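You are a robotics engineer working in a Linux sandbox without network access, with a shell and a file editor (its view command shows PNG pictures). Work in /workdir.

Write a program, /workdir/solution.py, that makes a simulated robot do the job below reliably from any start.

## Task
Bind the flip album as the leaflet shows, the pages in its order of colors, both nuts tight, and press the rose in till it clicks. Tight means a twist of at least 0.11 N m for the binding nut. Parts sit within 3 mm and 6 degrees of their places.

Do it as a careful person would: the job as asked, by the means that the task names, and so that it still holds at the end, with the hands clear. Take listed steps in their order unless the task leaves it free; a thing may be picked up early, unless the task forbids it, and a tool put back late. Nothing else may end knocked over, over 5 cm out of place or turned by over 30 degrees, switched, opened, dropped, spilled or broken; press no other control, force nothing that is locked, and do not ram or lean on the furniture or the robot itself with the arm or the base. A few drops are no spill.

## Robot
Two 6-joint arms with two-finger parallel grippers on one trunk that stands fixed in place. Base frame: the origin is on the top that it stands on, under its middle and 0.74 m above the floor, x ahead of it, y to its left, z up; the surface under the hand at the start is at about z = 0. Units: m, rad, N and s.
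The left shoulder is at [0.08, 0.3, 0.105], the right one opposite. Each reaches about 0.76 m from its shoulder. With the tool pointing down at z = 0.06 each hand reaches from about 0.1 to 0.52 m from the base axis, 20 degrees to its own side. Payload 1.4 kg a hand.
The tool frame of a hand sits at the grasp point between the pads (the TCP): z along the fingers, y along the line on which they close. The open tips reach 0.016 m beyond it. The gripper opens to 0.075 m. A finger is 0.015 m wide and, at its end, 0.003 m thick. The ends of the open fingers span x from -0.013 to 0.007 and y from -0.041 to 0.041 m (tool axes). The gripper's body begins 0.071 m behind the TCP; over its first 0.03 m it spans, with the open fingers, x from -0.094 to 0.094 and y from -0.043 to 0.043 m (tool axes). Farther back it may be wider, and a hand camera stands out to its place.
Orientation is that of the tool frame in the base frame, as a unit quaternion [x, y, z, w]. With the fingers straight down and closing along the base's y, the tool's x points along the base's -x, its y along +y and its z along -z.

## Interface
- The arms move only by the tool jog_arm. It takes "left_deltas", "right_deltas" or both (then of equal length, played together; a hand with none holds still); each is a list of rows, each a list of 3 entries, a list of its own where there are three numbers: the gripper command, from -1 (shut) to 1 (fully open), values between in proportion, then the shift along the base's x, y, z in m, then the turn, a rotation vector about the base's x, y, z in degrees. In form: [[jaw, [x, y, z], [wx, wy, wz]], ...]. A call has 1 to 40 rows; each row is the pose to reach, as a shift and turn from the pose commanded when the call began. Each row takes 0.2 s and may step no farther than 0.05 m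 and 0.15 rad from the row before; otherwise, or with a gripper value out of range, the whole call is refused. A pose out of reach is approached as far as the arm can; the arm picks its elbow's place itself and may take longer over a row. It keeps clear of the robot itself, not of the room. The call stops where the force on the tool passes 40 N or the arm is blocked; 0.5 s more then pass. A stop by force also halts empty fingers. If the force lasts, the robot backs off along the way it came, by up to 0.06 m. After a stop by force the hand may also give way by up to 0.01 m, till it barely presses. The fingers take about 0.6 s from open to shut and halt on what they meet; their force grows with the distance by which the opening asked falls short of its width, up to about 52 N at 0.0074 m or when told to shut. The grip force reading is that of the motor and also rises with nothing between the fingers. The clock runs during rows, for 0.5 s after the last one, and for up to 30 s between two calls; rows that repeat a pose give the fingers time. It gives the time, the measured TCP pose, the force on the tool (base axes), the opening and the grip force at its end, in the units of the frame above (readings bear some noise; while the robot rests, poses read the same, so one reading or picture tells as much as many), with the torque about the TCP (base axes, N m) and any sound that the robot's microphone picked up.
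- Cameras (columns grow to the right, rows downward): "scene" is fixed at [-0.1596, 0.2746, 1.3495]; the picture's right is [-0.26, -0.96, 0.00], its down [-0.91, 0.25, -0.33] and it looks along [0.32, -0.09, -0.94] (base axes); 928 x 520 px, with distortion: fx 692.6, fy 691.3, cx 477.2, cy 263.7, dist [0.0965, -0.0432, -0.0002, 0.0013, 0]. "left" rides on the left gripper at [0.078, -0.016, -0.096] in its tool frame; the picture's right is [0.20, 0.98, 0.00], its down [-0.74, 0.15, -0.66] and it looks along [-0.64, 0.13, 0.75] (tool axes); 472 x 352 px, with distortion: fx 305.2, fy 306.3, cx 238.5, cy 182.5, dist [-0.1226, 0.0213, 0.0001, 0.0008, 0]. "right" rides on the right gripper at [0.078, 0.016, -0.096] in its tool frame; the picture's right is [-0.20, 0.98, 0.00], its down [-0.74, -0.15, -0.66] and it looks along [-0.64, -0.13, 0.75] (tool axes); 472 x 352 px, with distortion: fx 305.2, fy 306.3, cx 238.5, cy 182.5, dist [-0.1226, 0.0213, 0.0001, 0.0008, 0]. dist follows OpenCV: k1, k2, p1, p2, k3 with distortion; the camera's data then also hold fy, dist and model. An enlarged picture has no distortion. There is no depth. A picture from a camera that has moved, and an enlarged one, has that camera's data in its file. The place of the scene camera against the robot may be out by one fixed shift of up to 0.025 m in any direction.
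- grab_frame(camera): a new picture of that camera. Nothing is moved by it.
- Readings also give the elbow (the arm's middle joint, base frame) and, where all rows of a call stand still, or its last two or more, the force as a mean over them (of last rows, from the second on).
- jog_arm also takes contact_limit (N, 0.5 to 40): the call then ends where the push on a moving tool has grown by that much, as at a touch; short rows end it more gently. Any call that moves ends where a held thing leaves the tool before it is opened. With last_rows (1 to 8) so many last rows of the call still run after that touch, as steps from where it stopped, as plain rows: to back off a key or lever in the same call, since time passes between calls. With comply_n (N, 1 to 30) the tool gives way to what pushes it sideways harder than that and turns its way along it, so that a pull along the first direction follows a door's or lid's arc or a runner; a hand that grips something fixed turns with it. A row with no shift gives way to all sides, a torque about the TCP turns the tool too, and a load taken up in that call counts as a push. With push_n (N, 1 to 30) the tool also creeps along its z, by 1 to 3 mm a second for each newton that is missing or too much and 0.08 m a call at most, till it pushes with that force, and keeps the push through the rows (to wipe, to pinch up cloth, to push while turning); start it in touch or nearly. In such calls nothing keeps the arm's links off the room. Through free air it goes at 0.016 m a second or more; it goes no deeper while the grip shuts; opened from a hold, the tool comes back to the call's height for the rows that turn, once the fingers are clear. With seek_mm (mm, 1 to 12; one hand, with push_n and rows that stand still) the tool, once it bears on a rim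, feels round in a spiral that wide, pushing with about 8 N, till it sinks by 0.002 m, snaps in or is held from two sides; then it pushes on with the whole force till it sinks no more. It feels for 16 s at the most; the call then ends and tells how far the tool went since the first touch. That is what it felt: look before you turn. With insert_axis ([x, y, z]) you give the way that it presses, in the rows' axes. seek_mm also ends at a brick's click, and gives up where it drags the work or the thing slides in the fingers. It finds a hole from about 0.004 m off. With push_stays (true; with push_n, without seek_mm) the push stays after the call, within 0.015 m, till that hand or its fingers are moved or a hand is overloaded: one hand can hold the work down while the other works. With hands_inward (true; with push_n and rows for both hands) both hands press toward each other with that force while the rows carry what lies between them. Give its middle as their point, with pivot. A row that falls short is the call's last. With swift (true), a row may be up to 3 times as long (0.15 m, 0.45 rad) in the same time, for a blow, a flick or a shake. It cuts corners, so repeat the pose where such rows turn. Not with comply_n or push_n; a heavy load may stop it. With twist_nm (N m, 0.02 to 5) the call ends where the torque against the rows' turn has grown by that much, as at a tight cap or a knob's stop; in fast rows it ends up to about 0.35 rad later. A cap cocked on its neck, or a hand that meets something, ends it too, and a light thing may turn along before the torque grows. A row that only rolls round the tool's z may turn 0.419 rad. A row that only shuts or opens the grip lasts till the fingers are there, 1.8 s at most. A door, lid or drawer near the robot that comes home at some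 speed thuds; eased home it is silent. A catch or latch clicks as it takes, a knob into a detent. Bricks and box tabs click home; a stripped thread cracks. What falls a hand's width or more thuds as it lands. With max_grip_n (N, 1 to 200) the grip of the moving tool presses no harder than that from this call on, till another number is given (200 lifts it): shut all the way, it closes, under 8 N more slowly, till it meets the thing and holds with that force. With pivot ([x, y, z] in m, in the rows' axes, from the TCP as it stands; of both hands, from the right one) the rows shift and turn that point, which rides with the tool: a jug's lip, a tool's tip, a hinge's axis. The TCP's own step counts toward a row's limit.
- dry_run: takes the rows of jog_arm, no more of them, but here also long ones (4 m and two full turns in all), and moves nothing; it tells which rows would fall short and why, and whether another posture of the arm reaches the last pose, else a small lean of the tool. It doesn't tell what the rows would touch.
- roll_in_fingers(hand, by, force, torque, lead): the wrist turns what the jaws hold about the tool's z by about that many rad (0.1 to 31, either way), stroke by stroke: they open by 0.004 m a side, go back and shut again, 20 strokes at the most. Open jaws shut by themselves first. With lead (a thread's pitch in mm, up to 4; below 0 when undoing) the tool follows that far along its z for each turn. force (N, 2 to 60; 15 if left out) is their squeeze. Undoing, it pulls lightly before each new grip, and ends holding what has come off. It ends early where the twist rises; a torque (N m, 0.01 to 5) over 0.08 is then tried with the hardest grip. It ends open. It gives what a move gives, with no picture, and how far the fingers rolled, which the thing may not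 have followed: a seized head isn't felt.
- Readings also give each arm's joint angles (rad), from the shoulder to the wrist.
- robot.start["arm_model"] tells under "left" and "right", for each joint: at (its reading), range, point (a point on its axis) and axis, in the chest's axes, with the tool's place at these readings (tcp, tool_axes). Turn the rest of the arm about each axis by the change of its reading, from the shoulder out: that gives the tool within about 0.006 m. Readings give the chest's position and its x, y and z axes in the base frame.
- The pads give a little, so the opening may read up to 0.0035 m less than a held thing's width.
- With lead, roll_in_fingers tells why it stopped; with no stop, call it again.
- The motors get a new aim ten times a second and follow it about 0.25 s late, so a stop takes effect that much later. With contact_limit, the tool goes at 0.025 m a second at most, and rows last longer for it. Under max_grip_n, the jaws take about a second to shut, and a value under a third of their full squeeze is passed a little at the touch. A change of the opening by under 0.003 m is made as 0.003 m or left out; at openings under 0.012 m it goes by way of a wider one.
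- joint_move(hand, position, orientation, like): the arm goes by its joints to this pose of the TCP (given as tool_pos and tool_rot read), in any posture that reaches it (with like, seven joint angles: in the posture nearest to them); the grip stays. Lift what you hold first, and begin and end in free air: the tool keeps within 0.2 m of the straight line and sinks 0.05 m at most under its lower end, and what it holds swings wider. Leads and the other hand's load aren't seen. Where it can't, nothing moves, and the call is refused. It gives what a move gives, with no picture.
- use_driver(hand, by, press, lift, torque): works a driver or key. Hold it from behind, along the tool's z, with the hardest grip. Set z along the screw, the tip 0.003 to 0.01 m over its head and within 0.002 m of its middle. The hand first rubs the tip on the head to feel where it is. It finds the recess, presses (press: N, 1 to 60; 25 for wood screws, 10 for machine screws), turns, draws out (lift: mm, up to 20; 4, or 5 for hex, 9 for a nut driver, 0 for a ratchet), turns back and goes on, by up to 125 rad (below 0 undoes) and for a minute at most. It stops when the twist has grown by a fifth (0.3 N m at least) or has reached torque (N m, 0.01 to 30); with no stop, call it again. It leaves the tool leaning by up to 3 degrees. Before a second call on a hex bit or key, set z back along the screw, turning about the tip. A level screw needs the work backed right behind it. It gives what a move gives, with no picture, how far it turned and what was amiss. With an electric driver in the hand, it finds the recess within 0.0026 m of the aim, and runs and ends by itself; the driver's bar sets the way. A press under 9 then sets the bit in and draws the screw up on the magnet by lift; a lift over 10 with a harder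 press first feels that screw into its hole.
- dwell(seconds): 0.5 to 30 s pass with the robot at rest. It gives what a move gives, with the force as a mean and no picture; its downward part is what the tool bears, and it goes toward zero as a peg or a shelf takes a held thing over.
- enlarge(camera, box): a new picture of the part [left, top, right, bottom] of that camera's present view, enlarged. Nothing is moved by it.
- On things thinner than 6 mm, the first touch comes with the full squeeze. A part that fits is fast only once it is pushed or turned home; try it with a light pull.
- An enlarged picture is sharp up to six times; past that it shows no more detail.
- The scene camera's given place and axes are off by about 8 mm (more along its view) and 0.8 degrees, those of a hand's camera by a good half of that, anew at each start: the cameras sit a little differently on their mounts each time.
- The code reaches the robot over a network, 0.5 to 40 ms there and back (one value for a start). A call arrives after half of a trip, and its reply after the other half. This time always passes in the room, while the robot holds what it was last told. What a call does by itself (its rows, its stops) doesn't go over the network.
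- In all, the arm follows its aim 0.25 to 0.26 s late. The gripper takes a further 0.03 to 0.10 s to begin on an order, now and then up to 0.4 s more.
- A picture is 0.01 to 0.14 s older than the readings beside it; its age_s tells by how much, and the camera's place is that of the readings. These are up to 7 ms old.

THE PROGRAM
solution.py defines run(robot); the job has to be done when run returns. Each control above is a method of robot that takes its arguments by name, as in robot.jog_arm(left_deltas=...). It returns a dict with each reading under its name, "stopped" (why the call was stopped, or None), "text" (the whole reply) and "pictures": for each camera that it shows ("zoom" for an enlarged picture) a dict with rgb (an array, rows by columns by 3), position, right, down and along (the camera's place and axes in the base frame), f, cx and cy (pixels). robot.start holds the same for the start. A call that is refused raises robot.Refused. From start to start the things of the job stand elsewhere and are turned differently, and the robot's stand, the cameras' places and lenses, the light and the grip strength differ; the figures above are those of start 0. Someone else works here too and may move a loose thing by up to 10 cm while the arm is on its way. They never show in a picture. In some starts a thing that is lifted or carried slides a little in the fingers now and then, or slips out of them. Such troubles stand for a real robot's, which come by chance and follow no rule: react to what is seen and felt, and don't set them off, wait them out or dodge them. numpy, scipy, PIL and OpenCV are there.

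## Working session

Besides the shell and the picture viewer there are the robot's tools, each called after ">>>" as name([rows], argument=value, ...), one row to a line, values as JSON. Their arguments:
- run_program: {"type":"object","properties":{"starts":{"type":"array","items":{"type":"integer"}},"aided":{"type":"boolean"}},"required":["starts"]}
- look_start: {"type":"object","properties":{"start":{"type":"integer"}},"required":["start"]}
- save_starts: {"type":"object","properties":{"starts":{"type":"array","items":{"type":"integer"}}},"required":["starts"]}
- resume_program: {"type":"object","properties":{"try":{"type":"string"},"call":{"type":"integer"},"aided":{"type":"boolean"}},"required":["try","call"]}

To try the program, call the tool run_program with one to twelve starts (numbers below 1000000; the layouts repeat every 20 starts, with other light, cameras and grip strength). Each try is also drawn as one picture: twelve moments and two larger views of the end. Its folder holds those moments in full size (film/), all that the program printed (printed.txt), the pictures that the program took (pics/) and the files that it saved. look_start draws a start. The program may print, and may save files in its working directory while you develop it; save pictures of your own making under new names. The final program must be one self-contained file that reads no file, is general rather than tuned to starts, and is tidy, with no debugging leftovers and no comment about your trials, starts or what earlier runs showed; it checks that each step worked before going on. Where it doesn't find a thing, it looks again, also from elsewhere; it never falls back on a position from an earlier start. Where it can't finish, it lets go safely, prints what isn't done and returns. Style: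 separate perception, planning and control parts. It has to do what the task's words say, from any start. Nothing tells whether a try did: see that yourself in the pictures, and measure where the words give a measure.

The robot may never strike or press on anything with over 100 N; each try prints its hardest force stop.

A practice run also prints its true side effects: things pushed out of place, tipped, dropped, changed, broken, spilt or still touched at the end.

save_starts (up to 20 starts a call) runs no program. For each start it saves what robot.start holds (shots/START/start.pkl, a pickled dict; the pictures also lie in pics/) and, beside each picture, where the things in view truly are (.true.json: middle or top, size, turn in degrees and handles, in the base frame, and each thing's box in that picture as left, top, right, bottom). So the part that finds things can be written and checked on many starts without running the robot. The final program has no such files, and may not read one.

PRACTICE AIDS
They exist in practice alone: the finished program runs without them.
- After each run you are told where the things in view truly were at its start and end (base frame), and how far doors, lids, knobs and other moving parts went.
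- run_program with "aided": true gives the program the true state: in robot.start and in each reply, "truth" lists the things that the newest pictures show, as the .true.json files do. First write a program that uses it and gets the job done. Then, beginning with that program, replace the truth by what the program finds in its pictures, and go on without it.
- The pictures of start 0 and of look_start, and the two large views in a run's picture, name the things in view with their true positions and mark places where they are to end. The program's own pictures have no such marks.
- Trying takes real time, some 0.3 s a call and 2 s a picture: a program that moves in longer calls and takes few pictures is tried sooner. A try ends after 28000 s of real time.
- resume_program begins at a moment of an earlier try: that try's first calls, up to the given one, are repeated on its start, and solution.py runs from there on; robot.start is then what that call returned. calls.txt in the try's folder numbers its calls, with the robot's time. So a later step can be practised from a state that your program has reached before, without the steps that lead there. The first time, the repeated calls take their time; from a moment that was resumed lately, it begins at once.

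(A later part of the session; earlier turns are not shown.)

```bash
cd /workdir; cat src/d_turned.py src/e_calibration.py src/e_world.py
```

```text
def turned_outline(profile, eye):
    """Points on the outline that a convex turned piece has from an eye, each with the outline's direction."""
    steps = np.diff(profile, axis=0)
    normals, out = unit(steps[:, ::-1] * (1, -1)), ring(32 if profile[:, 0].max() > 4 * MM else 16)
    level = normals[:, 0] * profile[:-1, 0] - normals[:, 1] * (eye[2] - profile[:-1, 1])
    facing = np.outer(normals[:, 0], out @ eye[:2]) > level[:, None]
    corner, spoke = np.nonzero(facing[:-1] != facing[1:])
    rims = profile[corner + 1]
    rows = [np.c_[rims[:, :1] * out[spoke], rims[:, 1], -out[spoke, 1], out[spoke, 0], np.zeros(len(spoke))]]
    for start, step, across, limit in zip(profile, steps, normals[:, 0] * length(eye[:2]), level):
        if abs(limit) < abs(across):
            for angle in np.arctan2(eye[1], eye[0]) + np.arccos(limit / across) * np.array([-1, 1]):
                spread = np.array([[np.cos(angle), np.sin(angle), 0], EZ])
                count = int(length(step) * length(unit(eye)[:2]) / (1.6 * MM))
                along = (np.arange(count)[:, None] + 0.5) / max(count, 1)
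                rows.append(np.c_[(start + step * along) @ spread, np.tile(unit(step @ spread), (count, 1))])
    rows = np.vstack(rows)
    return rows[:, :3], rows[:, 3:]


def silhouettes(view, pieces, seen):
    """The pieces with their hulls in the picture, the farthest first."""
    eye = inverse(seen)[2, 3]
    order = sorted(pieces, key=lambda piece: -max(piece.profile[0, 1] - eye, eye - piece.profile[-1, 1]))
    return [(piece, cv2.convexHull(view.pixels(apply(seen, turned_points(piece.profile))).astype(np.float32))) for piece in order]


def giving_way(profiles, colour):
    """High where a colour gives way to something else just ahead."""
    score = colour_score(profiles, colour)
    return (0.15 + 0.85 * score) * (1 - 0.7 * np.roll(score, -7, axis=1))


def match_outline(view, pieces, seen, reach, place=None, hidden=None):
    """Looks for the outline of a turned part that stands at place within a model which the camera sees at seen."""
    place = np.eye(4) if place is None else place
    where = seen @ place
    layers, matches = silhouettes(view, pieces, where), []
    scale = view.focal[0] / length(where[:3, 3])
    for index, (piece, own) in enumerate(layers):
        points, directions = turned_outline(piece.profile, inverse(where)[:3, 3])
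        pixels, ahead = view.pixels(apply(where, np.stack([points, points + directions * 1e-4])))
        normals = unit(ahead - pixels)[:, ::-1] * (-1, 1)
        normals *= np.sign(((pixels - own.mean(0)) * normals).sum(1))[:, None]
        covers = [hull for rank, (other, hull) in enumerate(layers) if rank > index or (rank < index and other.colour == piece.colour)]
        free = [all(cv2.pointPolygonTest(hull, tuple(pixel), True) < -0.7 for hull in covers) for pixel in pixels]
        expected = view.shows(pixels, hidden=hidden) & np.array(free, bool)
        tolerance = max(1.0, scale * max(piece.roughness, 0.25 * MM))
        offsets, strength = np.zeros((2, len(points)))
        if expected.any():
            span = np.ceil(min(reach * tolerance, max(reach, 4 * MM * scale)))
            profiles = edge_profiles(view, pixels, normals, span)
            offsets, strength = strongest_edges(profiles, giving_way(profiles, piece.colour), span)
        matches.append(Matches(apply(place, points), pixels + normals * offsets[:, None], normals / tolerance,
                               1.0 * (expected & (strength > 2.5)), expected, np.full(len(points), pieces.index(piece))))
    return Matches.joined(matches, 0)


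class Window:
    """The surroundings of a point in a picture, at a fixed scale, scored by the colours of a turned part."""

    CELL = 0.6 * MM
    SIZE = 121

    def __init__(self, view, part, point):
        self.view, self.part = view, part
        self.middle = view.pixels(point)
        self.step = self.CELL * view.focal[0] / point[2]
        cells = (np.mgrid[:self.SIZE, :self.SIZE].T - self.SIZE // 2) * self.step + self.middle
        colours = view.sample(cells, cv2.GaussianBlur(view.image, (0, 0), max(0.4 * self.step, 0.3)))
        self.known = view.shows(cells).astype(np.float32)
        self.scores = {colour: (colour_score(colours, colour) * self.known).astype(np.float32) for colour in part.main_colours}

    def regions(self, seen):
        """For each colour, the cells that the part fills with it and a band round them."""
        labels = np.zeros((self.SIZE, self.SIZE), np.uint8)
        colours = list(self.scores)
        for piece, hull in silhouettes(self.view, self.part.pieces, seen):
            corners = (((hull - self.middle) / self.step + self.SIZE // 2) * 8).round().astype(np.int32)
            cv2.fillConvexPoly(labels, corners, colours.index(piece.colour) + 1 if piece.colour in colours else 0, shift=3)
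        for index, colour in enumerate(colours):
            inside = (labels == index + 1).astype(np.uint8)
            around = (labels > 0).astype(np.uint8) if colour == "leaf" else inside
            band = cv2.dilate(around, cv2.getStructuringElement(cv2.MORPH_ELLIPSE, (11, 11))) - inside
            yield self.part.main_colours[colour], self.scores[colour], inside.astype(np.float32), band.astype(np.float32)

    def agreement(self, seen):
        """1 where the picture has just the part's colours at a pose, 0 or less where it has no trace of it."""
        gain = total = 1e-6
        for weight, score, inside, band in self.regions(seen):
            gain += weight * (score * (2 * inside - band) - inside * self.known).sum()
            total += weight * inside.sum()
        return float(gain / total)

    def best_shift(self, seen):
        """The pose moved across the line of sight to where its colours agree best, and by how much they do."""
        gain, core = 0, (slice(30, -30),) * 2
        for weight, score, inside, band in self.regions(seen):
            gain = gain + weight * (cv2.matchTemplate(score, (2 * inside - band)[core], cv2.TM_CCORR) - inside.sum())
        cell = np.array(np.unravel_index(gain.argmax(), gain.shape))[::-1] - 30
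        ray = self.view.rays(self.middle + cell * self.step)[0]
        return float(gain.max()), pose(seen[:3, :3], ray * length(seen[:3, 3]))


TURNED_PRIOR = pose_information(0.01, 0.01, 0.01, 15 * DEG, 15 * DEG, 1 * DEG)


def fit_turned(view, part, point, known=()):
    """The best fit of a part near a point of the world, in whatever way it lies, with how its colours agree.

    Known poses are tried besides the likeliest ones.
    """
    to_camera = inverse(view.camera)
    window = Window(view, part, apply(to_camera, point))
    guesses = sorted((window.best_shift(to_camera @ pose(rotation, point)) for rotation in part.attitudes), key=lambda guess: -guess[0])
    fits = [fit_edges(view, lambda at, reach: match_outline(view, part.pieces, at, reach), seen, (6, 4, 3, 2),
                      information=TURNED_PRIOR, model=part)
            for _, seen in guesses[:7] + [window.best_shift(to_camera @ place) for place in known]]
    for fit in fits:
        fit.agreement = window.agreement(fit.seen)
    return max(fits, key=lambda fit: fit.agreement + fit.share - 2 * part.unrest(fit.world))


def blobs(view, part, count=4):
    """Points at which a picture shows a spot of a part's size and colours, each with how much it stands out."""
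    plan = Plan(view, 15 * MM)
    logs = np.log(plan.colours + 8)
    shade = logs.mean(2, keepdims=True)
    features = np.dstack([4 * (logs - shade), 0.7 * shade])
    coloured = np.max([colour_score(plan.colours, colour) for colour in part.main_colours if colour != "hole"], 0)
    inner, fine = cv2.GaussianBlur(features, (0, 0), 2.0), cv2.GaussianBlur(features, (0, 0), 1.0)
    offsets = (ring(12) * 20 * MM / Plan.STEP).round().astype(int)
    contrasts = np.array([np.minimum(np.linalg.norm(inner - np.roll(fine, offset, (0, 1)), axis=2), 0.8)
                          * np.roll(plan.known, offset, (0, 1)) for offset in offsets])
    score = np.sort(contrasts, 0)[1:5].mean(0) * cv2.GaussianBlur(coloured * plan.known, (0, 0), 2.5) ** 2
    score = cv2.GaussianBlur(score, (0, 0), 1.0)
    peaks = np.argwhere((score >= cv2.dilate(score, np.ones((15, 15)))) & (score > 0.1))
    return sorted(((float(score[tuple(cell)]), plan.grid[tuple(cell)]) for cell in peaks), key=lambda blob: -blob[0])[:count]


def turned_candidates(view, part):
    """Places at which a wide picture may show a turned part, each with a score that is near 2 for a clear one."""
    fits = [(contrast, fit_turned(view, part, point)) for contrast, point in blobs(view, part) if contrast > 0.4]
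    return [(contrast + fit.agreement + fit.share / 2 - 20 * max(abs(fit.world[2, 3] - 0.025) - 0.025, 0),
             view.on_plane(view.project(fit.world[:3, 3]), np.clip(fit.world[2, 3], 0.012, 0.06))[0]) for contrast, fit in fits]


# ------------------------------------------------------------------------------------------- calibration

class Calibration:
    """Finds the errors of both arms from repeated sightings of boards that lie level at a known height."""

    JITTER = np.diag(np.repeat([0.5 * MM, 0.15 * DEG], 3) ** 2)
    DEPTH_SPREAD = 0.004

    def __init__(self, arms):
        self.arms, self.marks, self.sightings, self.first_fresh = arms, [], [], 0

    def clear(self):
        self.marks, self.sightings, self.first_fresh = [], [], 0

    def disturb(self):
        """Things have been touched, so that later sightings are no longer matched with earlier ones."""
        self.first_fresh = len(self.marks)

    def add(self, arm, fit, z, reach=4 * MM):
        """Notes a sighting and gives its mark. Within the reach it counts as one more of a board sighted before."""
        place = levelled(fit.world, z)
        for index, mark in list(enumerate(self.marks))[self.first_fresh:]:
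            if mark.model is fit.model and length(mark.position - place[:3, 3]) < reach:
                break
        else:
            index, mark = len(self.marks), Flat(fit.model, place)
            self.marks.append(mark)
        flip = flat_pose(0, 0, 0, np.pi if fit.model.name == "spacer" and mark.place[:2, 0] @ place[:2, 0] < 0 else 0)
        held = arm.mount @ fit.seen @ flip
        depth = np.r_[fit.matches.points[fit.good].mean(0) - inverse(fit.seen)[:3, 3], 0, 0, 0] * self.DEPTH_SPREAD
        own, hand = adjoint(flip), adjoint(inverse(held))
        spread = own @ (np.linalg.inv(fit.information + LOOSE_PRIOR) + np.outer(depth, depth)) @ own.T + hand @ self.JITTER @ hand.T
        self.sightings.append((self.arms.index(arm), fit.view.joints, held, np.linalg.inv(spread), index))
        return mark

    def solve(self, scales=(4, 4)):
        """One round for each scale, which is the size in spreads from which a sighting counts as stray."""
        size = len(CalibratedChain.USUAL)
        first_mark = size * len(self.arms)
        prior = np.r_[np.tile(CalibratedChain.SPREAD ** -2, len(self.arms)), np.ones(3 * len(self.marks))]
        for scale in scales:
            normal = np.diag(prior)
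            pull = prior * np.r_[np.concatenate([arm.chain.USUAL - arm.chain.errors for arm in self.arms]),
                                 np.zeros(3 * len(self.marks))]
            for arm, joints, held, information, mark in self.sightings:
                hand, slopes = self.arms[arm].chain.sensitivity(joints)
                to_mark = inverse(self.marks[mark].place)
                error = pose_vector(to_mark @ hand @ held)
                slopes = np.c_[adjoint(to_mark) @ slopes, -np.eye(6)[:, [0, 1, 5]]]
                weighted = slopes.T @ information / (1 + error @ information @ error / scale ** 2)
                at = np.r_[arm * size + np.arange(size), first_mark + 3 * mark + np.arange(3)]
                normal[np.ix_(at, at)] += weighted @ slopes
                pull[at] -= weighted @ error
            step = np.linalg.solve(normal, pull)
            for arm, change in zip(self.arms, step[:first_mark].reshape(-1, size)):
                arm.chain.adopt(arm.chain.errors + change)
            for mark, (x, y, yaw) in zip(self.marks, step[first_mark:].reshape(-1, 3)):
                mark.place = mark.place @ flat_pose(x, y, 0, yaw)
        for arm in self.arms:
            for view in arm.views:
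                view.camera = arm.chain.hand(view.joints) @ arm.mount


# ------------------------------------------------------------------------------------------- world model

class Thing:
    """A loose part and where it was last seen or put. It is lost when that place is no more than a hint."""

    def __init__(self, model, place):
        self.model, self.place, self.lost = model, place, False

    @property
    def name(self):
        return self.model.name

    @property
    def position(self):
        return self.place[:3, 3]

    @property
    def bottom(self):
        return lowest(self.place, self.model.points)

    def boxes(self):
        return [(self.place, *self.model.bounds)]

    def match(self, view, seen, reach, hidden=None):
        raise NotImplementedError

    def fit(self, view, seen, reaches, hidden=None, **prior):
        return fit_edges(view, lambda at, reach: self.match(view, at, reach, hidden), seen, reaches, model=self.model, **prior)


class Flat(Thing):
    """A cover, page or spacer."""

    def match(self, view, seen, reach, hidden=None):
        return match_board(view, self.model, seen, reach, hidden=hidden)

    def is_clear(self, fit):
        return fit.share > 0.72 and fit.count > 60 and fit.spread < 1.0 * MM and looks_right(fit.view, self.model, fit.seen)

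    def fit_near(self, view, place):
        """The best fit within about a centimetre of a place."""
        fits = []
        for offset in np.vstack([np.zeros(2), ring(6) * 6 * MM, ring(8) * 12 * MM]):
            guess = inverse(view.camera) @ place @ pose(None, (*offset, 0))
            fits.append(self.fit(view, guess, (8, 5, 3, 2), information=lying_prior(1)))
            if fits[-1].share > 0.9 and self.is_clear(fits[-1]):
                break
        return max(fits, key=lambda fit: fit.share + self.is_clear(fit))

    def find(self, view):
        """Fits of parts of this kind anywhere in a picture."""
        for height, slack, share in ((0.012, 3, 0.84), (0.04, 3, 0.84), (0.02, 6, 0.74)):
            fits = find_boards(view, [self.name], slack, height, share)
            if fits:
                break
        return fits


class Round(Thing):
    """A nut or the rose."""

    def match(self, view, seen, reach, hidden=None):
        return match_outline(view, self.model.pieces, seen, reach, hidden=hidden)

    def is_clear(self, fit):
        as_expected = length((fit.world[:3, 3] - self.position)[:2]) < 4 * MM and fit.share + fit.agreement > 1.05
        return ((as_expected or (fit.share + fit.agreement > 1.15 and min(fit.share, fit.agreement) > 0.42)) and fit.count > 24
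                and -8 * MM < lowest(fit.world, self.model.points) < 0.07)

    def resting(self, fit, levels):
        """The fit's pose, moved along the line of sight onto the level that it is seen to rest on."""
        place = fit.world
        if tilt_of(place) < 7 * DEG:
            place = pose(None, place[:3, 3])
        drop = min((lowest(place, self.model.points) - level for level in levels), key=abs)
        sight = place[:3, 3] - fit.view.camera[:3, 3]
        return shifted(place, -sight * drop / sight[2]) if abs(drop) < 3.2 * MM else place


class Album(Flat):
    """The back cover with the layers that are on its posts and what is fixed on top."""

    def __init__(self, place, layers=None, fittings=None):
        super().__init__(BOARDS["back"], place)
        self.layers, self.fittings = layers or [(self.model, np.eye(4))], fittings or []

    @property
    def top(self):
        return sum(board.thickness for board, _ in self.layers)

    @property
    def height(self):
        return max([POST_TOP] + [place[2, 3] + part.top for part, place in self.fittings])

    @staticmethod
    def seat(board, z):
        return flat_pose(0, HOLE_Y - board.hole_y, z, 0)

    def with_layer(self, board):
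        return Album(self.place, self.layers + [(board, self.seat(board, self.top))])

    def with_fitting(self, part, place):
        return Album(self.place, self.layers, self.fittings + [(part, place)])

    def boxes(self):
        low, high = self.model.bounds
        panel = self.layers[-1][0].height - self.layers[-1][0].thickness
        posts = [(self.place, (x - 5 * MM, HOLE_Y - 3 * MM, 0), (x + 5 * MM, HOLE_Y + 3 * MM, POST_TOP)) for x in (-HOLE_X, HOLE_X)]
        fittings = [(self.place @ place, *(part.bounds * (0.9, 0.9, 1))) for part, place in self.fittings]
        return [(self.place, low, (high[0], high[1], self.top + panel))] + posts + fittings

    def match(self, view, seen, reach, hidden=None):
        """By the tips of the posts and by the uppermost page or cover."""
        hidden = (view.hidden if hidden is None else hidden).copy()
        for part, place in self.fittings:
            view.hide(apply(seen @ place, part.points), 3, hidden)
        matches = [match_outline(view, [POST_THREAD], seen, reach, pose(None, hole), hidden) for hole in self.model.holes()]
        board, place = self.layers[-1]
        if board.name == "spacer":
            view.hide(apply(seen @ place, board.corners(1 * MM)), 2, hidden)
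            board, place = self.layers[-2]
        return Matches.joined(matches + [match_board(view, board, seen, reach, place, hidden)])

    @staticmethod
    def share_of_posts(fit, play=0.9):
        """The part of the posts' outline that a fit finds within a play in pixels, of all that should show."""
        on_posts = fit.matches.expected & (fit.matches.groups < 2 * Matches.GROUP_STEP)
        found = (fit.matches.weights > 0) & (np.abs(fit.errors) < play)
        return (found[on_posts].sum() + 0.5) / (on_posts.sum() + 1)

    def is_clear(self, fit):
        return (fit.share > 0.72 and fit.count > 90 and fit.spread < 1.0 * MM and self.share_of_posts(fit, 2.0) > 0.4
                and (len(self.layers) == 1 or tilt_of(fit.world) < 8 * DEG))

    def find(self, view):
        guesses = [fit.seen @ flat_pose(0, 0, 0, yaw) @ inverse(place) for board, place in self.layers[-2:]
                   for fit in find_boards(view, [board.name], 2, MAT_TOP + place[2, 3], 0.6)
                   for yaw in ((0, np.pi) if board.name == "spacer" else (0,))]
        fits = [self.fit(view, guess, (5, 3, 2), information=lying_prior(1)) for guess in guesses]
        return [fit for fit in fits if self.is_clear(fit) and (self.fittings or self.share_of_posts(fit, 2.0) > 0.6)]


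def fixed_boxes():
    """The robot's own pole and arm bases, and the wall at its right."""
    spans = [((-0.05, -0.045, 0), (0.045, 0.045, 0.6)), ((-1, -1, 0), (1, -0.42, 1))]
    for y in (-0.3, 0.3):
        spans += [((0.03, y - 0.03, 0), (0.09, y + 0.03, 0.12)), ((0.02, y - 0.1, 0), (0.1, y + 0.1, 0.008))]
    return [(np.eye(4), low, high) for low, high in spans]


def rest_boxes(board, place):
    """The two rails on which a board lies."""
    reach = board.half_width + 15 * MM
    return [(place, (x - 5 * MM, -reach, -9 * MM), (x + 5 * MM, reach, -0.5 * MM)) for x in (-30 * MM, 30 * MM)]


class World:
    MAT_SIZE = np.array([0.57, 0.78])

    def __init__(self):
        self.things, self.fixed, self.mat = [], fixed_boxes(), np.eye(4)

    def add_kit(self):
        """The mat, the leaning leaflet and the rose's holder have their places round the spacers."""
        spacer = sorted(self.named("spacer"), key=lambda thing: thing.position[1])[2].place
        self.mat = levelled(spacer, 0) @ flat_pose(0, 0, 0, 0 if spacer[0, 0] > 0 else np.pi) @ pose(None, EX * 40 * MM)
        self.fixed += [(self.mat @ pose(turn(EY * 25 * DEG), EX * 47 * MM), (0, -0.23, 0), (0.05, 0.23, 0.3)),
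                       (self.mat, (0.09, -0.23, -0.1), (0.5, 0.23, 0.15)),
                       (self.mat, (-0.2, 0.29, MAT_TOP), (-0.15, 0.34, 20 * MM))]

    def depth_on_mat(self, point):
        """How far a point lies within the mat's edge."""
        return float((self.MAT_SIZE / 2 - np.abs(apply(inverse(self.mat), point)[:2])).min())

    def is_open(self, point):
        """Whether a point lies outside all tall fixtures."""
        return Obstacles([box for box in self.fixed if box[2][2] > 0.1]).clearance(point[None]) > 5 * MM

    def named(self, name):
        return [thing for thing in self.things if thing.name == name]

    def obstacles(self, *left_out):
        return Obstacles(self.fixed + [box for thing in self.things if thing not in left_out for box in thing.boxes()])

    def neighbours(self, thing, reach):
        """The loose things within a reach of a thing's middle part, the nearest first."""
        middle = apply(thing.place, thing.model.points[np.abs(thing.model.points[:, 0]) < 35 * MM])
        gaps = {other: Obstacles(other.boxes()).clearance(middle) for other in self.things if other is not thing}
        return sorted((other for other in gaps if gaps[other] < reach), key=gaps.get)

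    def may_be(self, thing, view, point):
        """Whether what a picture shows at a point can be a round part. The yellow page's flowers look much like nuts."""
        lookalikes = self.named("yellow") if thing.model is NUT else []
        return (self.is_open(point) and not self.is_taken(thing, point)
                and not any(view.covers(apply(page.place, page.model.points), point[None])[0] for page in lookalikes))

    def is_taken(self, thing, point):
        """Whether another part of the same kind is known to be at a point."""
        twins = [other.position for other in self.named(thing.name) if other is not thing]
        for album in self.named("back"):
            twins += [apply(album.place, place[:3, 3]) for model, place in album.layers[1:] + album.fittings if model is thing.model]
        return any(length((point - twin) * (1, 1, 0.3)) < 14 * MM for twin in twins)
```

```bash
cd /workdir; cat src/f_plan.py src/g_control.py
```

```text
# ---------------------------------------------------------------------------------------------- planning

SAFE_HEIGHT = 75 * MM


class Obstacles:
    """Boxes that the hand keeps clear of, each given by a pose and its two far corners in that frame."""

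    def __init__(self, boxes):
        self.frames = np.array([inverse(place) for place, _, _ in boxes])
        low, high = (np.array([box[index] for box in boxes], float) for index in (1, 2))
        self.middles, self.halves = (low + high) / 2, (high - low) / 2

    def clearance(self, points):
        local = np.einsum("bij,nj->bni", self.frames[:, :3, :3], points) + self.frames[:, None, :3, 3]
        outside = np.abs(local - self.middles[:, None]) - self.halves[:, None]
        return float((np.linalg.norm(np.maximum(outside, 0), axis=2) + np.minimum(outside.max(2), 0)).min())


def joint_line(chain, start, goal, step=0.1):
    count = int(max(np.abs(goal - start).max() / step, length(chain.hand(goal)[:3, 3] - chain.hand(start)[:3, 3]) / 0.03))
    return list(np.linspace(start, goal, count + 2)[1:])


def straight_line(chain, start, goal, step, lever=0.1):
    """Joint angles along a straight line from the joint angles start to the pose goal."""
    first = chain.hand(start)
    count = int(max(length(goal[:3, 3] - first[:3, 3]) / step, length(turn_vector(goal[:3, :3] @ first[:3, :3].T)) / 0.08)) + 1
    path = [start]
    for index in range(1, count + 1):
        path.append(chain.nearest(between(first, goal, index / count), path[-1], lever, spare=0.015)[0])
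    return path[1:]


def climb(chain, joints, points, height, outward=0.0):
    """The way up till all points are above a height. Where the arm ends, the hand leans."""
    path = []
    for _ in range(3):
        hand = chain.hand(joints)
        missing = height - lowest(hand, points)
        if missing < 3 * MM:
            break
        way = EZ + turn(EZ * chain.bearing(hand[:3, 3])) @ EX * outward
        path += straight_line(chain, joints, shifted(hand, way * missing), 15 * MM, lever=0.02)
        joints = path[-1]
    return path


def roll_about(chain, joints, axis, angle, sink):
    """Joint angles that turn the hand, a little lower, clockwise about the vertical through a point of its own frame."""
    hand, path = raised(chain.hand(joints), -sink), [joints]
    point = apply(hand, axis)
    for part in np.linspace(0, angle, int(angle / 0.13) + 2)[1:]:
        rotation = turn(-EZ * part)
        path.append(chain.nearest(pose(rotation, point - rotation @ point) @ hand, path[-1], spare=0.015)[0])
    return path[1:]


def routes(chain, start, goal, points, obstacles, height=SAFE_HEIGHT):
    """Ways up, across and down, the best first. points are those of the hand and its load in the tool's frame."""
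    def room(path):
        hands = [chain.hand(joints) for joints in path]
        return min(min(lowest(hand, points) - height + 20 * MM, obstacles.clearance(apply(hand, points))) for hand in hands)

    def way_out(joints, extra, wide):
        hand = chain.hand(joints)
        close = wide and chain.radius(hand[:3, 3]) < 0.2
        path = [joints] + climb(chain, joints, points, height + extra, 0.7 * close)
        if close:
            hand = chain.hand(path[-1])
            path += straight_line(chain, path[-1], pose(hand[:3, :3], chain.around(0.22, chain.bearing(hand[:3, 3]), hand[2, 3])), 20 * MM)
        return path

    tight = []
    for wide, extra in itertools.product((False, True), (0, 20 * MM, 45 * MM)):
        up, down = way_out(start, extra, wide), way_out(goal, extra, wide)
        middle = (up[-1] + down[-1]) / 2
        over = chain.nearest(pose(chain.hand(middle)[:3, :3], chain.around(0.27, middle[0] * chain.axes[0, 2], 0.13)), middle, 0.02)[0]
        for across in (joint_line(chain, up[-1], down[-1]),
                       joint_line(chain, up[-1], over) + joint_line(chain, over, down[-1])):
            path, free = up[1:] + across + down[-2::-1], room(across)
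            if min(map(chain.elbow_room, path)) < min(chain.elbow_room(start) - 2 * MM, 0):
                continue
            if free > 10 * MM:
                yield path
            else:
                tight.append((free, path))
    for _, path in sorted(tight, key=lambda entry: -entry[0]):
        yield path


def viewpoints(chain, mount, target, distance, roll, obstacles):
    """Joint angles at which the camera sees a target clear of the fingers, the best first."""
    bearing, points = chain.bearing(target), hand_points(FULL_OPENING)
    options = [(abs(tilt) + abs(swing) / 2 + penalty, tilt, swing, aside, nearer)
               for tilt in range(-40, 50, 8) for swing in range(-100, 101, 25)
               for aside, nearer, penalty in ((0, 0, 0), (0, 0.04, 25), (-0.45, 0.01, 45), (0.45, 0.01, 45))]
    for _, tilt, swing, aside, nearer in sorted(options):
        rotation = hand_rotation(bearing, tilt * DEG) @ turn(-EZ * (roll + swing * DEG))
        hand = pose(rotation, target - rotation @ apply(mount, unit(np.array([aside, -0.2, 1])) * (distance - nearer)))
        if lowest(hand, points) > SAFE_HEIGHT and obstacles.clearance(apply(hand, points)) > 15 * MM:
            joints = chain.solve(hand, spare=0.06)
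            if joints is not None:
                yield joints


class Grip:
    """A way to hold a part: the hand's pose in the part's frame, the jaw's opening before, and the squeeze.

    The fingers need some room round them, except on the last stretch of their way down, which they may spare.
    """

    def __init__(self, hand, opening, force, cost, room, spare=0.0):
        self.hand, self.opening, self.force, self.cost, self.room, self.spare = hand, opening, force, cost, room, spare

    @property
    def pitch(self):
        """The angle between the fingers and the part's own downward direction."""
        return float(np.arccos(np.clip(-self.hand[2, 2], -1, 1)))


def tips_at(rotation, x, y, z):
    """The hand's pose with the middle of its tips over x, y and their lowest corner at z."""
    middle = rotation @ (EZ * TIP)
    return pose(rotation, np.array([x, y, z + TIP_HALF_WIDTH * abs(rotation[2, 0])]) - middle)


def floor_under(thing):
    return min(MAT_TOP if thing.bottom > MAT_TOP / 2 else 0.0, thing.bottom)


def board_grips(thing):
    """Grips across a board's long edges. On a rest the tips reach below it; on the table they touch that."""
    board, grips = thing.model, []
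    kinds = ((15, 2.5, 0, 0), (8, 1.0, 0, 40), (7, -1.0, 5, 110)) if tilt_of(thing.place) < 30 * DEG else ()
    for (margin, room, spare, penalty), along in itertools.product(kinds, (0, -14, 14, -28, 28)):
        opening = board.width + margin * MM
        for tilt, heading in itertools.product((0, 8, 14, 20, 26, 32, -8, -16, -28), (0, np.pi)):
            hand = tips_at(hand_rotation(heading, tilt * DEG), along * MM, 0, -3.2 * MM)
            lack = max(floor_under(thing) - 1 * MM - lowest(thing.place @ hand, hand_points(opening)), 0)
            if lack < board.thickness + 2 * MM:
                grips.append(Grip(raised(hand, lack), opening, 12, abs(tilt - 3) + 1.5 * abs(along) + penalty, room * MM, spare * MM))
    return grips


def turned_grips(thing, chain, view):
    """Grips across a round part's waist. They cost less the more they run along its axis and the freer they land."""
    part, axis, grips = thing.model, thing.place[:3, 2], []
    lean, bearing = np.arctan2(axis[1], axis[0]), chain.bearing(thing.position)
    headings = (lean, lean + np.pi) if abs(axis[2]) < np.cos(10 * DEG) else bearing + np.arange(-120, 121, 15) * DEG
    for heading, tilt, (margin, room, penalty) in itertools.product(headings, range(-40, 41, 5), ((14, 1.5, 0), (8, 1.5, 10), (8, -2, 70))):
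        rotation, opening = hand_rotation(heading, tilt * DEG), part.width + margin * MM
        hand, points = pose(rotation, thing.position - rotation[:, 2] * (TIP - part.depth)), hand_points(opening)
        lack = max(thing.bottom + 3 * MM - lowest(hand, points), 0)
        if lack < part.depth + 1 * MM:
            hand = shifted(hand, -rotation[:, 2] * lack / abs(rotation[2, 2]))
            grip = Grip(inverse(thing.place) @ hand, opening, 14, penalty + abs(wrap(heading - bearing)) * 2, room * MM)
            grip.cost += grip.pitch / DEG
            if view is not None:
                low = apply(hand, points)
                low = low[(low[:, 2] < thing.bottom + 18 * MM) & ~view.covers(apply(thing.place, part.points), low)]
                grip.cost += 4 * view.clutter(low).sum() if len(low) else 0
            grips.append(grip)
    return grips


def backed_off(hand, distance):
    """A pose on the way in to another: between straight above it and straight behind it."""
    return shifted(hand, unit(EZ - hand[:3, 2]) * distance)


def can_work_at(chain, hand, opening, obstacles, lift=15 * MM, room=2.5 * MM):
    """Joint angles for a pose from which the hand can also rise straight, or None."""
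    if obstacles.clearance(apply(hand, hand_points(opening))) < room:
        return None
    joints = chain.solve(hand, spare=0.05)
    if joints is None or chain.nearest(raised(hand, lift), joints, spare=0.04)[1] > 0.3 * MM:
        return None
    return joints


def spots_for(thing, giver, taker, world, keep_off):
    """Level poses on the table, clear of known things, for one arm to put a thing and one to take it; the best first.

    The mat is best, as things show well on it.
    """
    footprint, obstacles = thing.model.points * (1, 1, 0) + EZ * 5 * MM, world.obstacles(thing)
    spots = []
    for x, y in itertools.product(np.arange(0.08, 0.42, 0.02), np.arange(-0.14, 0.62, 0.02)):
        point = np.array([x, y, 0])
        floor = MAT_TOP * (world.depth_on_mat(point) > 0)
        strain = max(giver.radius(point) - 0.38, 0) + max(taker.radius(point) - 0.35, 0) + max(0.24 - length(point), 0)
        if giver.radius(point) > 0.2 and 0.2 < taker.radius(point) < 0.42 and strain < 0.12 and length((point - keep_off)[:2]) > 0.11:
            for yaw in (0, 45, 90, 135) if isinstance(thing, Flat) else (0,):
                spot = flat_pose(x, y, floor, yaw * DEG)
                room = min(obstacles.clearance(apply(spot, footprint)), abs(world.depth_on_mat(point)), 40 * MM)
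                if room > 18 * MM:
                    spots.append((length(point - thing.position) / 2 + 3 * strain - 5 * room + 0.15 * (floor == 0), spot))
    return [spot for _, spot in sorted(spots, key=lambda entry: entry[0])]


def sweeps_for(thing, chain, obstacles):
    """Strokes of the shut tips that begin behind a board's edge and skim what lies below it, the best first.

    They go down its slope, if it has one, and to where there is room, but not too close to the arm's base.
    """
    footprint = apply(thing.place, thing.model.points) * (1, 1, 0) + EZ * (MAT_TOP + 4 * MM)
    corners = apply(thing.place, thing.model.corners()) - thing.position

    def merit(way):
        room = np.mean([min(obstacles.clearance(point[None] + way * 40 * MM), 12 * MM) for point in footprint])
        return room + 60 * MM * (way @ thing.place[:3, 2]) - max(0.16 - chain.radius(thing.position + way * 40 * MM), 0) / 4

    def skimming(hand):
        heights = np.arange(0, 80) * MM
        return raised(hand, next((z for z in heights if obstacles.clearance(apply(raised(hand, z), hand_points(0.0))) > 1 * MM), 80 * MM))

    for way in sorted(np.c_[ring(4), np.zeros(4)] @ levelled(thing.place)[:3, :3].T, key=merit, reverse=True)[:2]:
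        stations = [thing.position + way * ((corners @ way).min() + ahead) for ahead in np.arange(-9, 60, 4) * MM]
        for tilt, side in itertools.product((0, 15, -15, 30), (1, -1)):
            rotation = hand_rotation(np.arctan2(way[1], way[0]) + side * np.pi / 2, tilt * DEG)
            yield [skimming(tips_at(rotation, x, y, floor_under(thing) + 0.5 * MM)) for x, y, _ in stations]


def ways_to_set_down(thing, grip, spot):
    """Poses of a held thing on a spot, the most upright first."""
    if isinstance(thing, Flat):
        return [spot, spot @ flat_pose(0, 0, 0, np.pi)]
    rotations = [hand_rotation(heading * DEG, tilt * DEG) @ grip.hand[:3, :3].T for tilt in range(-40, 41, 5) for heading in range(0, 360, 30)]
    rotations = [rotation for rotation in rotations if tilt_of(rotation) < max(tilt_of(thing.place) + 3 * DEG, 8 * DEG)]
    return [pose(rotation, (*spot[:2, 3], thing.model.standing(rotation, spot[2, 3]))) for rotation in sorted(rotations, key=tilt_of)]


class Search:
    """Where a seat may truly be, as offsets from where it is seen. Each miss makes its surroundings less likely.

    The camera is less sure along its heading than across it.
    """

    OFFSETS = np.mgrid[-3.5:3.6:0.25, -3.5:3.6:0.25].reshape(2, -1).T * MM
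    PLAY = 0.6 * MM

    def __init__(self, heading, along, across):
        local = self.OFFSETS @ turn(EZ * heading)[:2, :2] / (along, across)
        self.belief = (1 + (local ** 2).sum(1) / 3) ** -2.5

    def nearness(self, offset):
        return np.exp(-0.5 * ((self.OFFSETS - offset[:2]) ** 2).sum(1) / self.PLAY ** 2)

    def best(self):
        return np.r_[max(self.OFFSETS, key=lambda offset: self.belief @ self.nearness(offset)), 0]

    def miss(self, offset):
        self.belief = self.belief * (1 - 0.85 * self.nearness(offset))


def album_site(world, chain):
    """On the mat between the page rests, with the spine away from the arm."""
    pages = np.mean([thing.position for thing in world.things if thing.name in PAGE_ORDER + ("front",)], 0)
    spacers = np.mean([thing.position for thing in world.named("spacer")], 0)
    site = pages + unit(pages - spacers) * 68 * MM
    return flat_pose(site[0], site[1], MAT_TOP, chain.bearing(site) - np.pi / 2)


# ----------------------------------------------------------------------------------------------- control

class Arm:
    """Moves one arm by its calibrated model, makes up for the friction of its joints and takes its pictures."""

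    LAG = np.array([5, 9, 12, 7, 8, 7]) * 1e-3
    GIVE = 0.9 * MM

    def __init__(self, robot, side):
        self.robot, self.side = robot, side
        self.chain, self.sounds = CalibratedChain(robot.start, side), []
        self.note(robot.start)
        self.given_mount = inverse(self.reading) @ View(robot.start["pictures"][side]).reported
        self.mount, self.gains = self.given_mount, np.ones(3, np.float32)
        self.aim, self.goal, self.sense, self.doubt = self.reading, self.joints, np.zeros(6), 0.9
        self.jaw, self.held, self.parked = FULL_OPENING, None, True
        self.views = weakref.WeakSet()

    def note(self, reply):
        self.reply = reply
        self.reading = pose(Rotation.from_quat(reply[self.side + "_tool_rot"]).as_matrix(), reply[self.side + "_tool_pos"])
        coarse = np.array(reply[self.side + "_joint angles"])[Chain.USED]
        self.joints = 0.3 * coarse + 0.7 * self.chain.plain.nearest(self.reading, coarse, spare=-0.2)[0]
        self.opening = reply[self.side + "_opening"]
        self.sounds += [str(reply["heard"])] if reply.get("heard") else []
        self.force, self.torque = (np.array(reply[self.side + name]) for name in ("_wrist_force", "_wrist_torque"))

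    @property
    def hand(self):
        return self.chain.hand(self.joints)

    def look(self):
        return self.adopt(View(self.robot.grab_frame(camera=self.side)["pictures"][self.side]))

    def look_closely(self, view, target, size):
        """An enlarged picture of what lies round a point that the present view shows."""
        whole = np.array([view.width, view.height])
        half = whole / 2 * np.clip(size * view.focal[1] / view.height / apply(inverse(view.camera), target)[2], 1 / 6, 0.7)
        low = np.clip(view.project(target) - half, 0, whole - 2 * half)
        box = [int(value) for value in (*low, *(low + 2 * half))]
        return self.adopt(View(self.robot.enlarge(camera=self.side, box=box)["pictures"]["zoom"]))

    def adopt(self, view):
        view.joints, view.opening = self.joints, self.opening
        self.views.add(view)
        self.update(view)
        return view

    def update(self, view):
        view.camera, view.image = self.chain.hand(view.joints) @ self.mount, view.rgb * self.gains
        view.hide_fingers(self.mount)

    def commands(self, path, pace=1):
        """Poses that lead each joint by its lag, close enough together to be rows."""
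        poses = [self.aim]
        for joints in path:
            step = joints - self.goal
            self.sense = np.where(np.abs(step) > 0.0012, np.sign(step), self.sense)
            self.goal = joints
            last, target = poses[-1], self.chain.plain.hand(joints + self.LAG * self.sense)
            gap = pose_vector(inverse(last) @ target)
            count = int(max(length(gap[:3]) / 0.048, length(gap[3:]) / 0.145) / pace) + 1
            poses += [between(last, target, (index + 1) / count) for index in range(count)]
        return poses[1:]

    def row(self, aim):
        return [2 * self.jaw / FULL_OPENING - 1, (aim[:3, 3] - self.aim[:3, 3]).tolist(),
                (turn_vector(aim[:3, :3] @ self.aim[:3, :3].T) / DEG).tolist()]

    def jog(self, rows, aim, **options):
        """Tells whether the rows, which end at the aim, ran without a stop."""
        self.note(self.robot.jog_arm(**{self.side + "_deltas": rows}, **options))
        self.aim, self.parked = aim, False
        arrived = not self.reply["stopped"] and "out of reach" not in self.reply["text"]
        if not arrived:
            self.lose_aim()
        return arrived

    def follow(self, path, free=True, **options):
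        """Runs through joint angles; tells whether it got to the end without a stop."""
        pace = 2 if options.get("swift") else 1
        poses = self.commands(path[::-pace][::-1] or [self.goal], pace)
        for first in range(0, len(poses), 40):
            part = poses[first:first + 40]
            if not self.jog([self.row(aim) for aim in part], part[-1], **options):
                return False
        if free:
            self.aim = between(self.aim, self.chain.plain.hand(self.joints + self.LAG * self.sense), self.doubt)
            self.doubt = max(0.3, 0.6 * self.doubt)
        return True

    def lose_aim(self):
        """The robot has set a new aim by itself; the next free moves will show where."""
        self.aim, self.goal, self.sense, self.doubt = self.reading, self.joints, np.zeros(6), 0.9

    def rebase(self):
        """Makes the next move start from where the hand is, not from where it was sent."""
        self.goal = self.joints
        self.aim = self.chain.plain.hand(self.joints + self.LAG * self.sense)

    def try_out(self, path):
        rows = [self.row(self.chain.plain.hand(joints)) for joints in path[::-1][::len(path) // 40 + 1][::-1]]
        try:
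            return self.robot.dry_run(**{self.side + "_deltas": rows})["text"]
        except self.robot.Refused:
            return ""

    def travel(self, joints, points, obstacles, height=SAFE_HEIGHT, **options):
        """Takes the best way that the robot's own body leaves free; tells whether it arrived."""
        for path in routes(self.chain, self.goal, joints, points, obstacles, height):
            if "would meet" not in self.try_out(path):
                return self.follow(path + [joints] * (4 if options else 1), **options)
        return False

    def holds(self, width):
        return abs(self.opening - width + 1.2 * MM) < 3 * MM

    def slide(self, hand, step=10 * MM, lever=0.1, **options):
        return self.follow(straight_line(self.chain, self.goal, hand, step, lever), **options)

    def ease_to(self, hand, run_up=9 * MM, stages=3):
        """Comes to a pose from above in stages, each joint moving one way only, and corrects the aim after each."""
        joints = self.chain.nearest(hand, self.goal, spare=0.015)[0]
        way = joints - self.chain.nearest(raised(hand, run_up), joints, spare=0.015)[0]
        way = np.where(np.abs(way) > 0.003, np.sign(way), 1) * np.maximum(np.abs(way), 0.009)
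        path = straight_line(self.chain, self.goal, self.chain.hand(joints - 1.4 * way), 15 * MM)
        for left in np.linspace(1, 0, stages + 1):
            self.doubt = max(self.doubt, 0.6)
            if not self.follow(path + [joints - left * way] * 2):
                return False
            path = []
        return True

    def settle(self, hand, tolerance=1.0 * MM, **approach):
        """Tells whether the hand came to a pose closely enough; its height counts half."""
        for _ in range(3):
            if not self.ease_to(hand, **approach):
                return False
            if gap_between(raised(self.hand, (hand[2, 3] - self.hand[2, 3]) / 2), hand) < tolerance:
                return True
        return gap_between(self.hand, hand) < 3 * tolerance

    def lower(self, distance, overtravel=3 * MM, step=3 * MM, **options):
        """Goes on straight down from where the hand is; it may come to rest on something."""
        self.rebase()
        goal = raised(self.hand, -distance)
        extra = 0.0
        while self.slide(raised(goal, -extra), step, free=False, **options):
            missing = self.hand[2, 3] - goal[2, 3]
            if missing < 0.4 * MM or extra >= overtravel:
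                return True
            extra = min(extra + missing + 0.3 * MM, overtravel)
        return False

    def touch_down(self):
        """Goes down till the hand or its load meets something."""
        self.lower(self.hand[2, 3] - TIP, overtravel=0, step=5 * MM, contact_limit=6)

    def roll(self, axis, angle, sink=0.0, **options):
        """Turns clockwise about the vertical through a point of the hand, then stands still for a steady reading."""
        self.rebase()
        path = roll_about(self.chain, self.joints, axis, angle, sink)
        return self.follow(path + path[-1:] * 2, free=False, **options)

    def press(self, force, seconds, **options):
        """Pushes along the fingers. The robot moves its aim for that, and leaves it there."""
        return self.jog([self.row(self.aim)] * round(seconds / 0.2), self.aim, push_n=force, **options)

    def stop_pressing(self):
        """Takes the aim back along the force on the hand till that is gone."""
        for _ in range(4):
            if length(self.force) > 2.5:
                aim = shifted(self.aim, self.force * self.GIVE)
                self.jog([self.row(aim)] * 2, aim)
        self.lose_aim()

    def set_jaw(self, opening, force=None):
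        """Moves the fingers, with the joints' lead taken back so that the hand stays where it is."""
        self.goal, self.sense = self.joints, np.zeros(6)
        aim = self.commands([self.goal])[-1]
        rows = [self.row(aim)]
        self.jaw = float(np.clip(opening, 0, FULL_OPENING))
        self.jog(rows + [self.row(aim)] * 3, aim, **({} if force is None else {"max_grip_n": force}))
```

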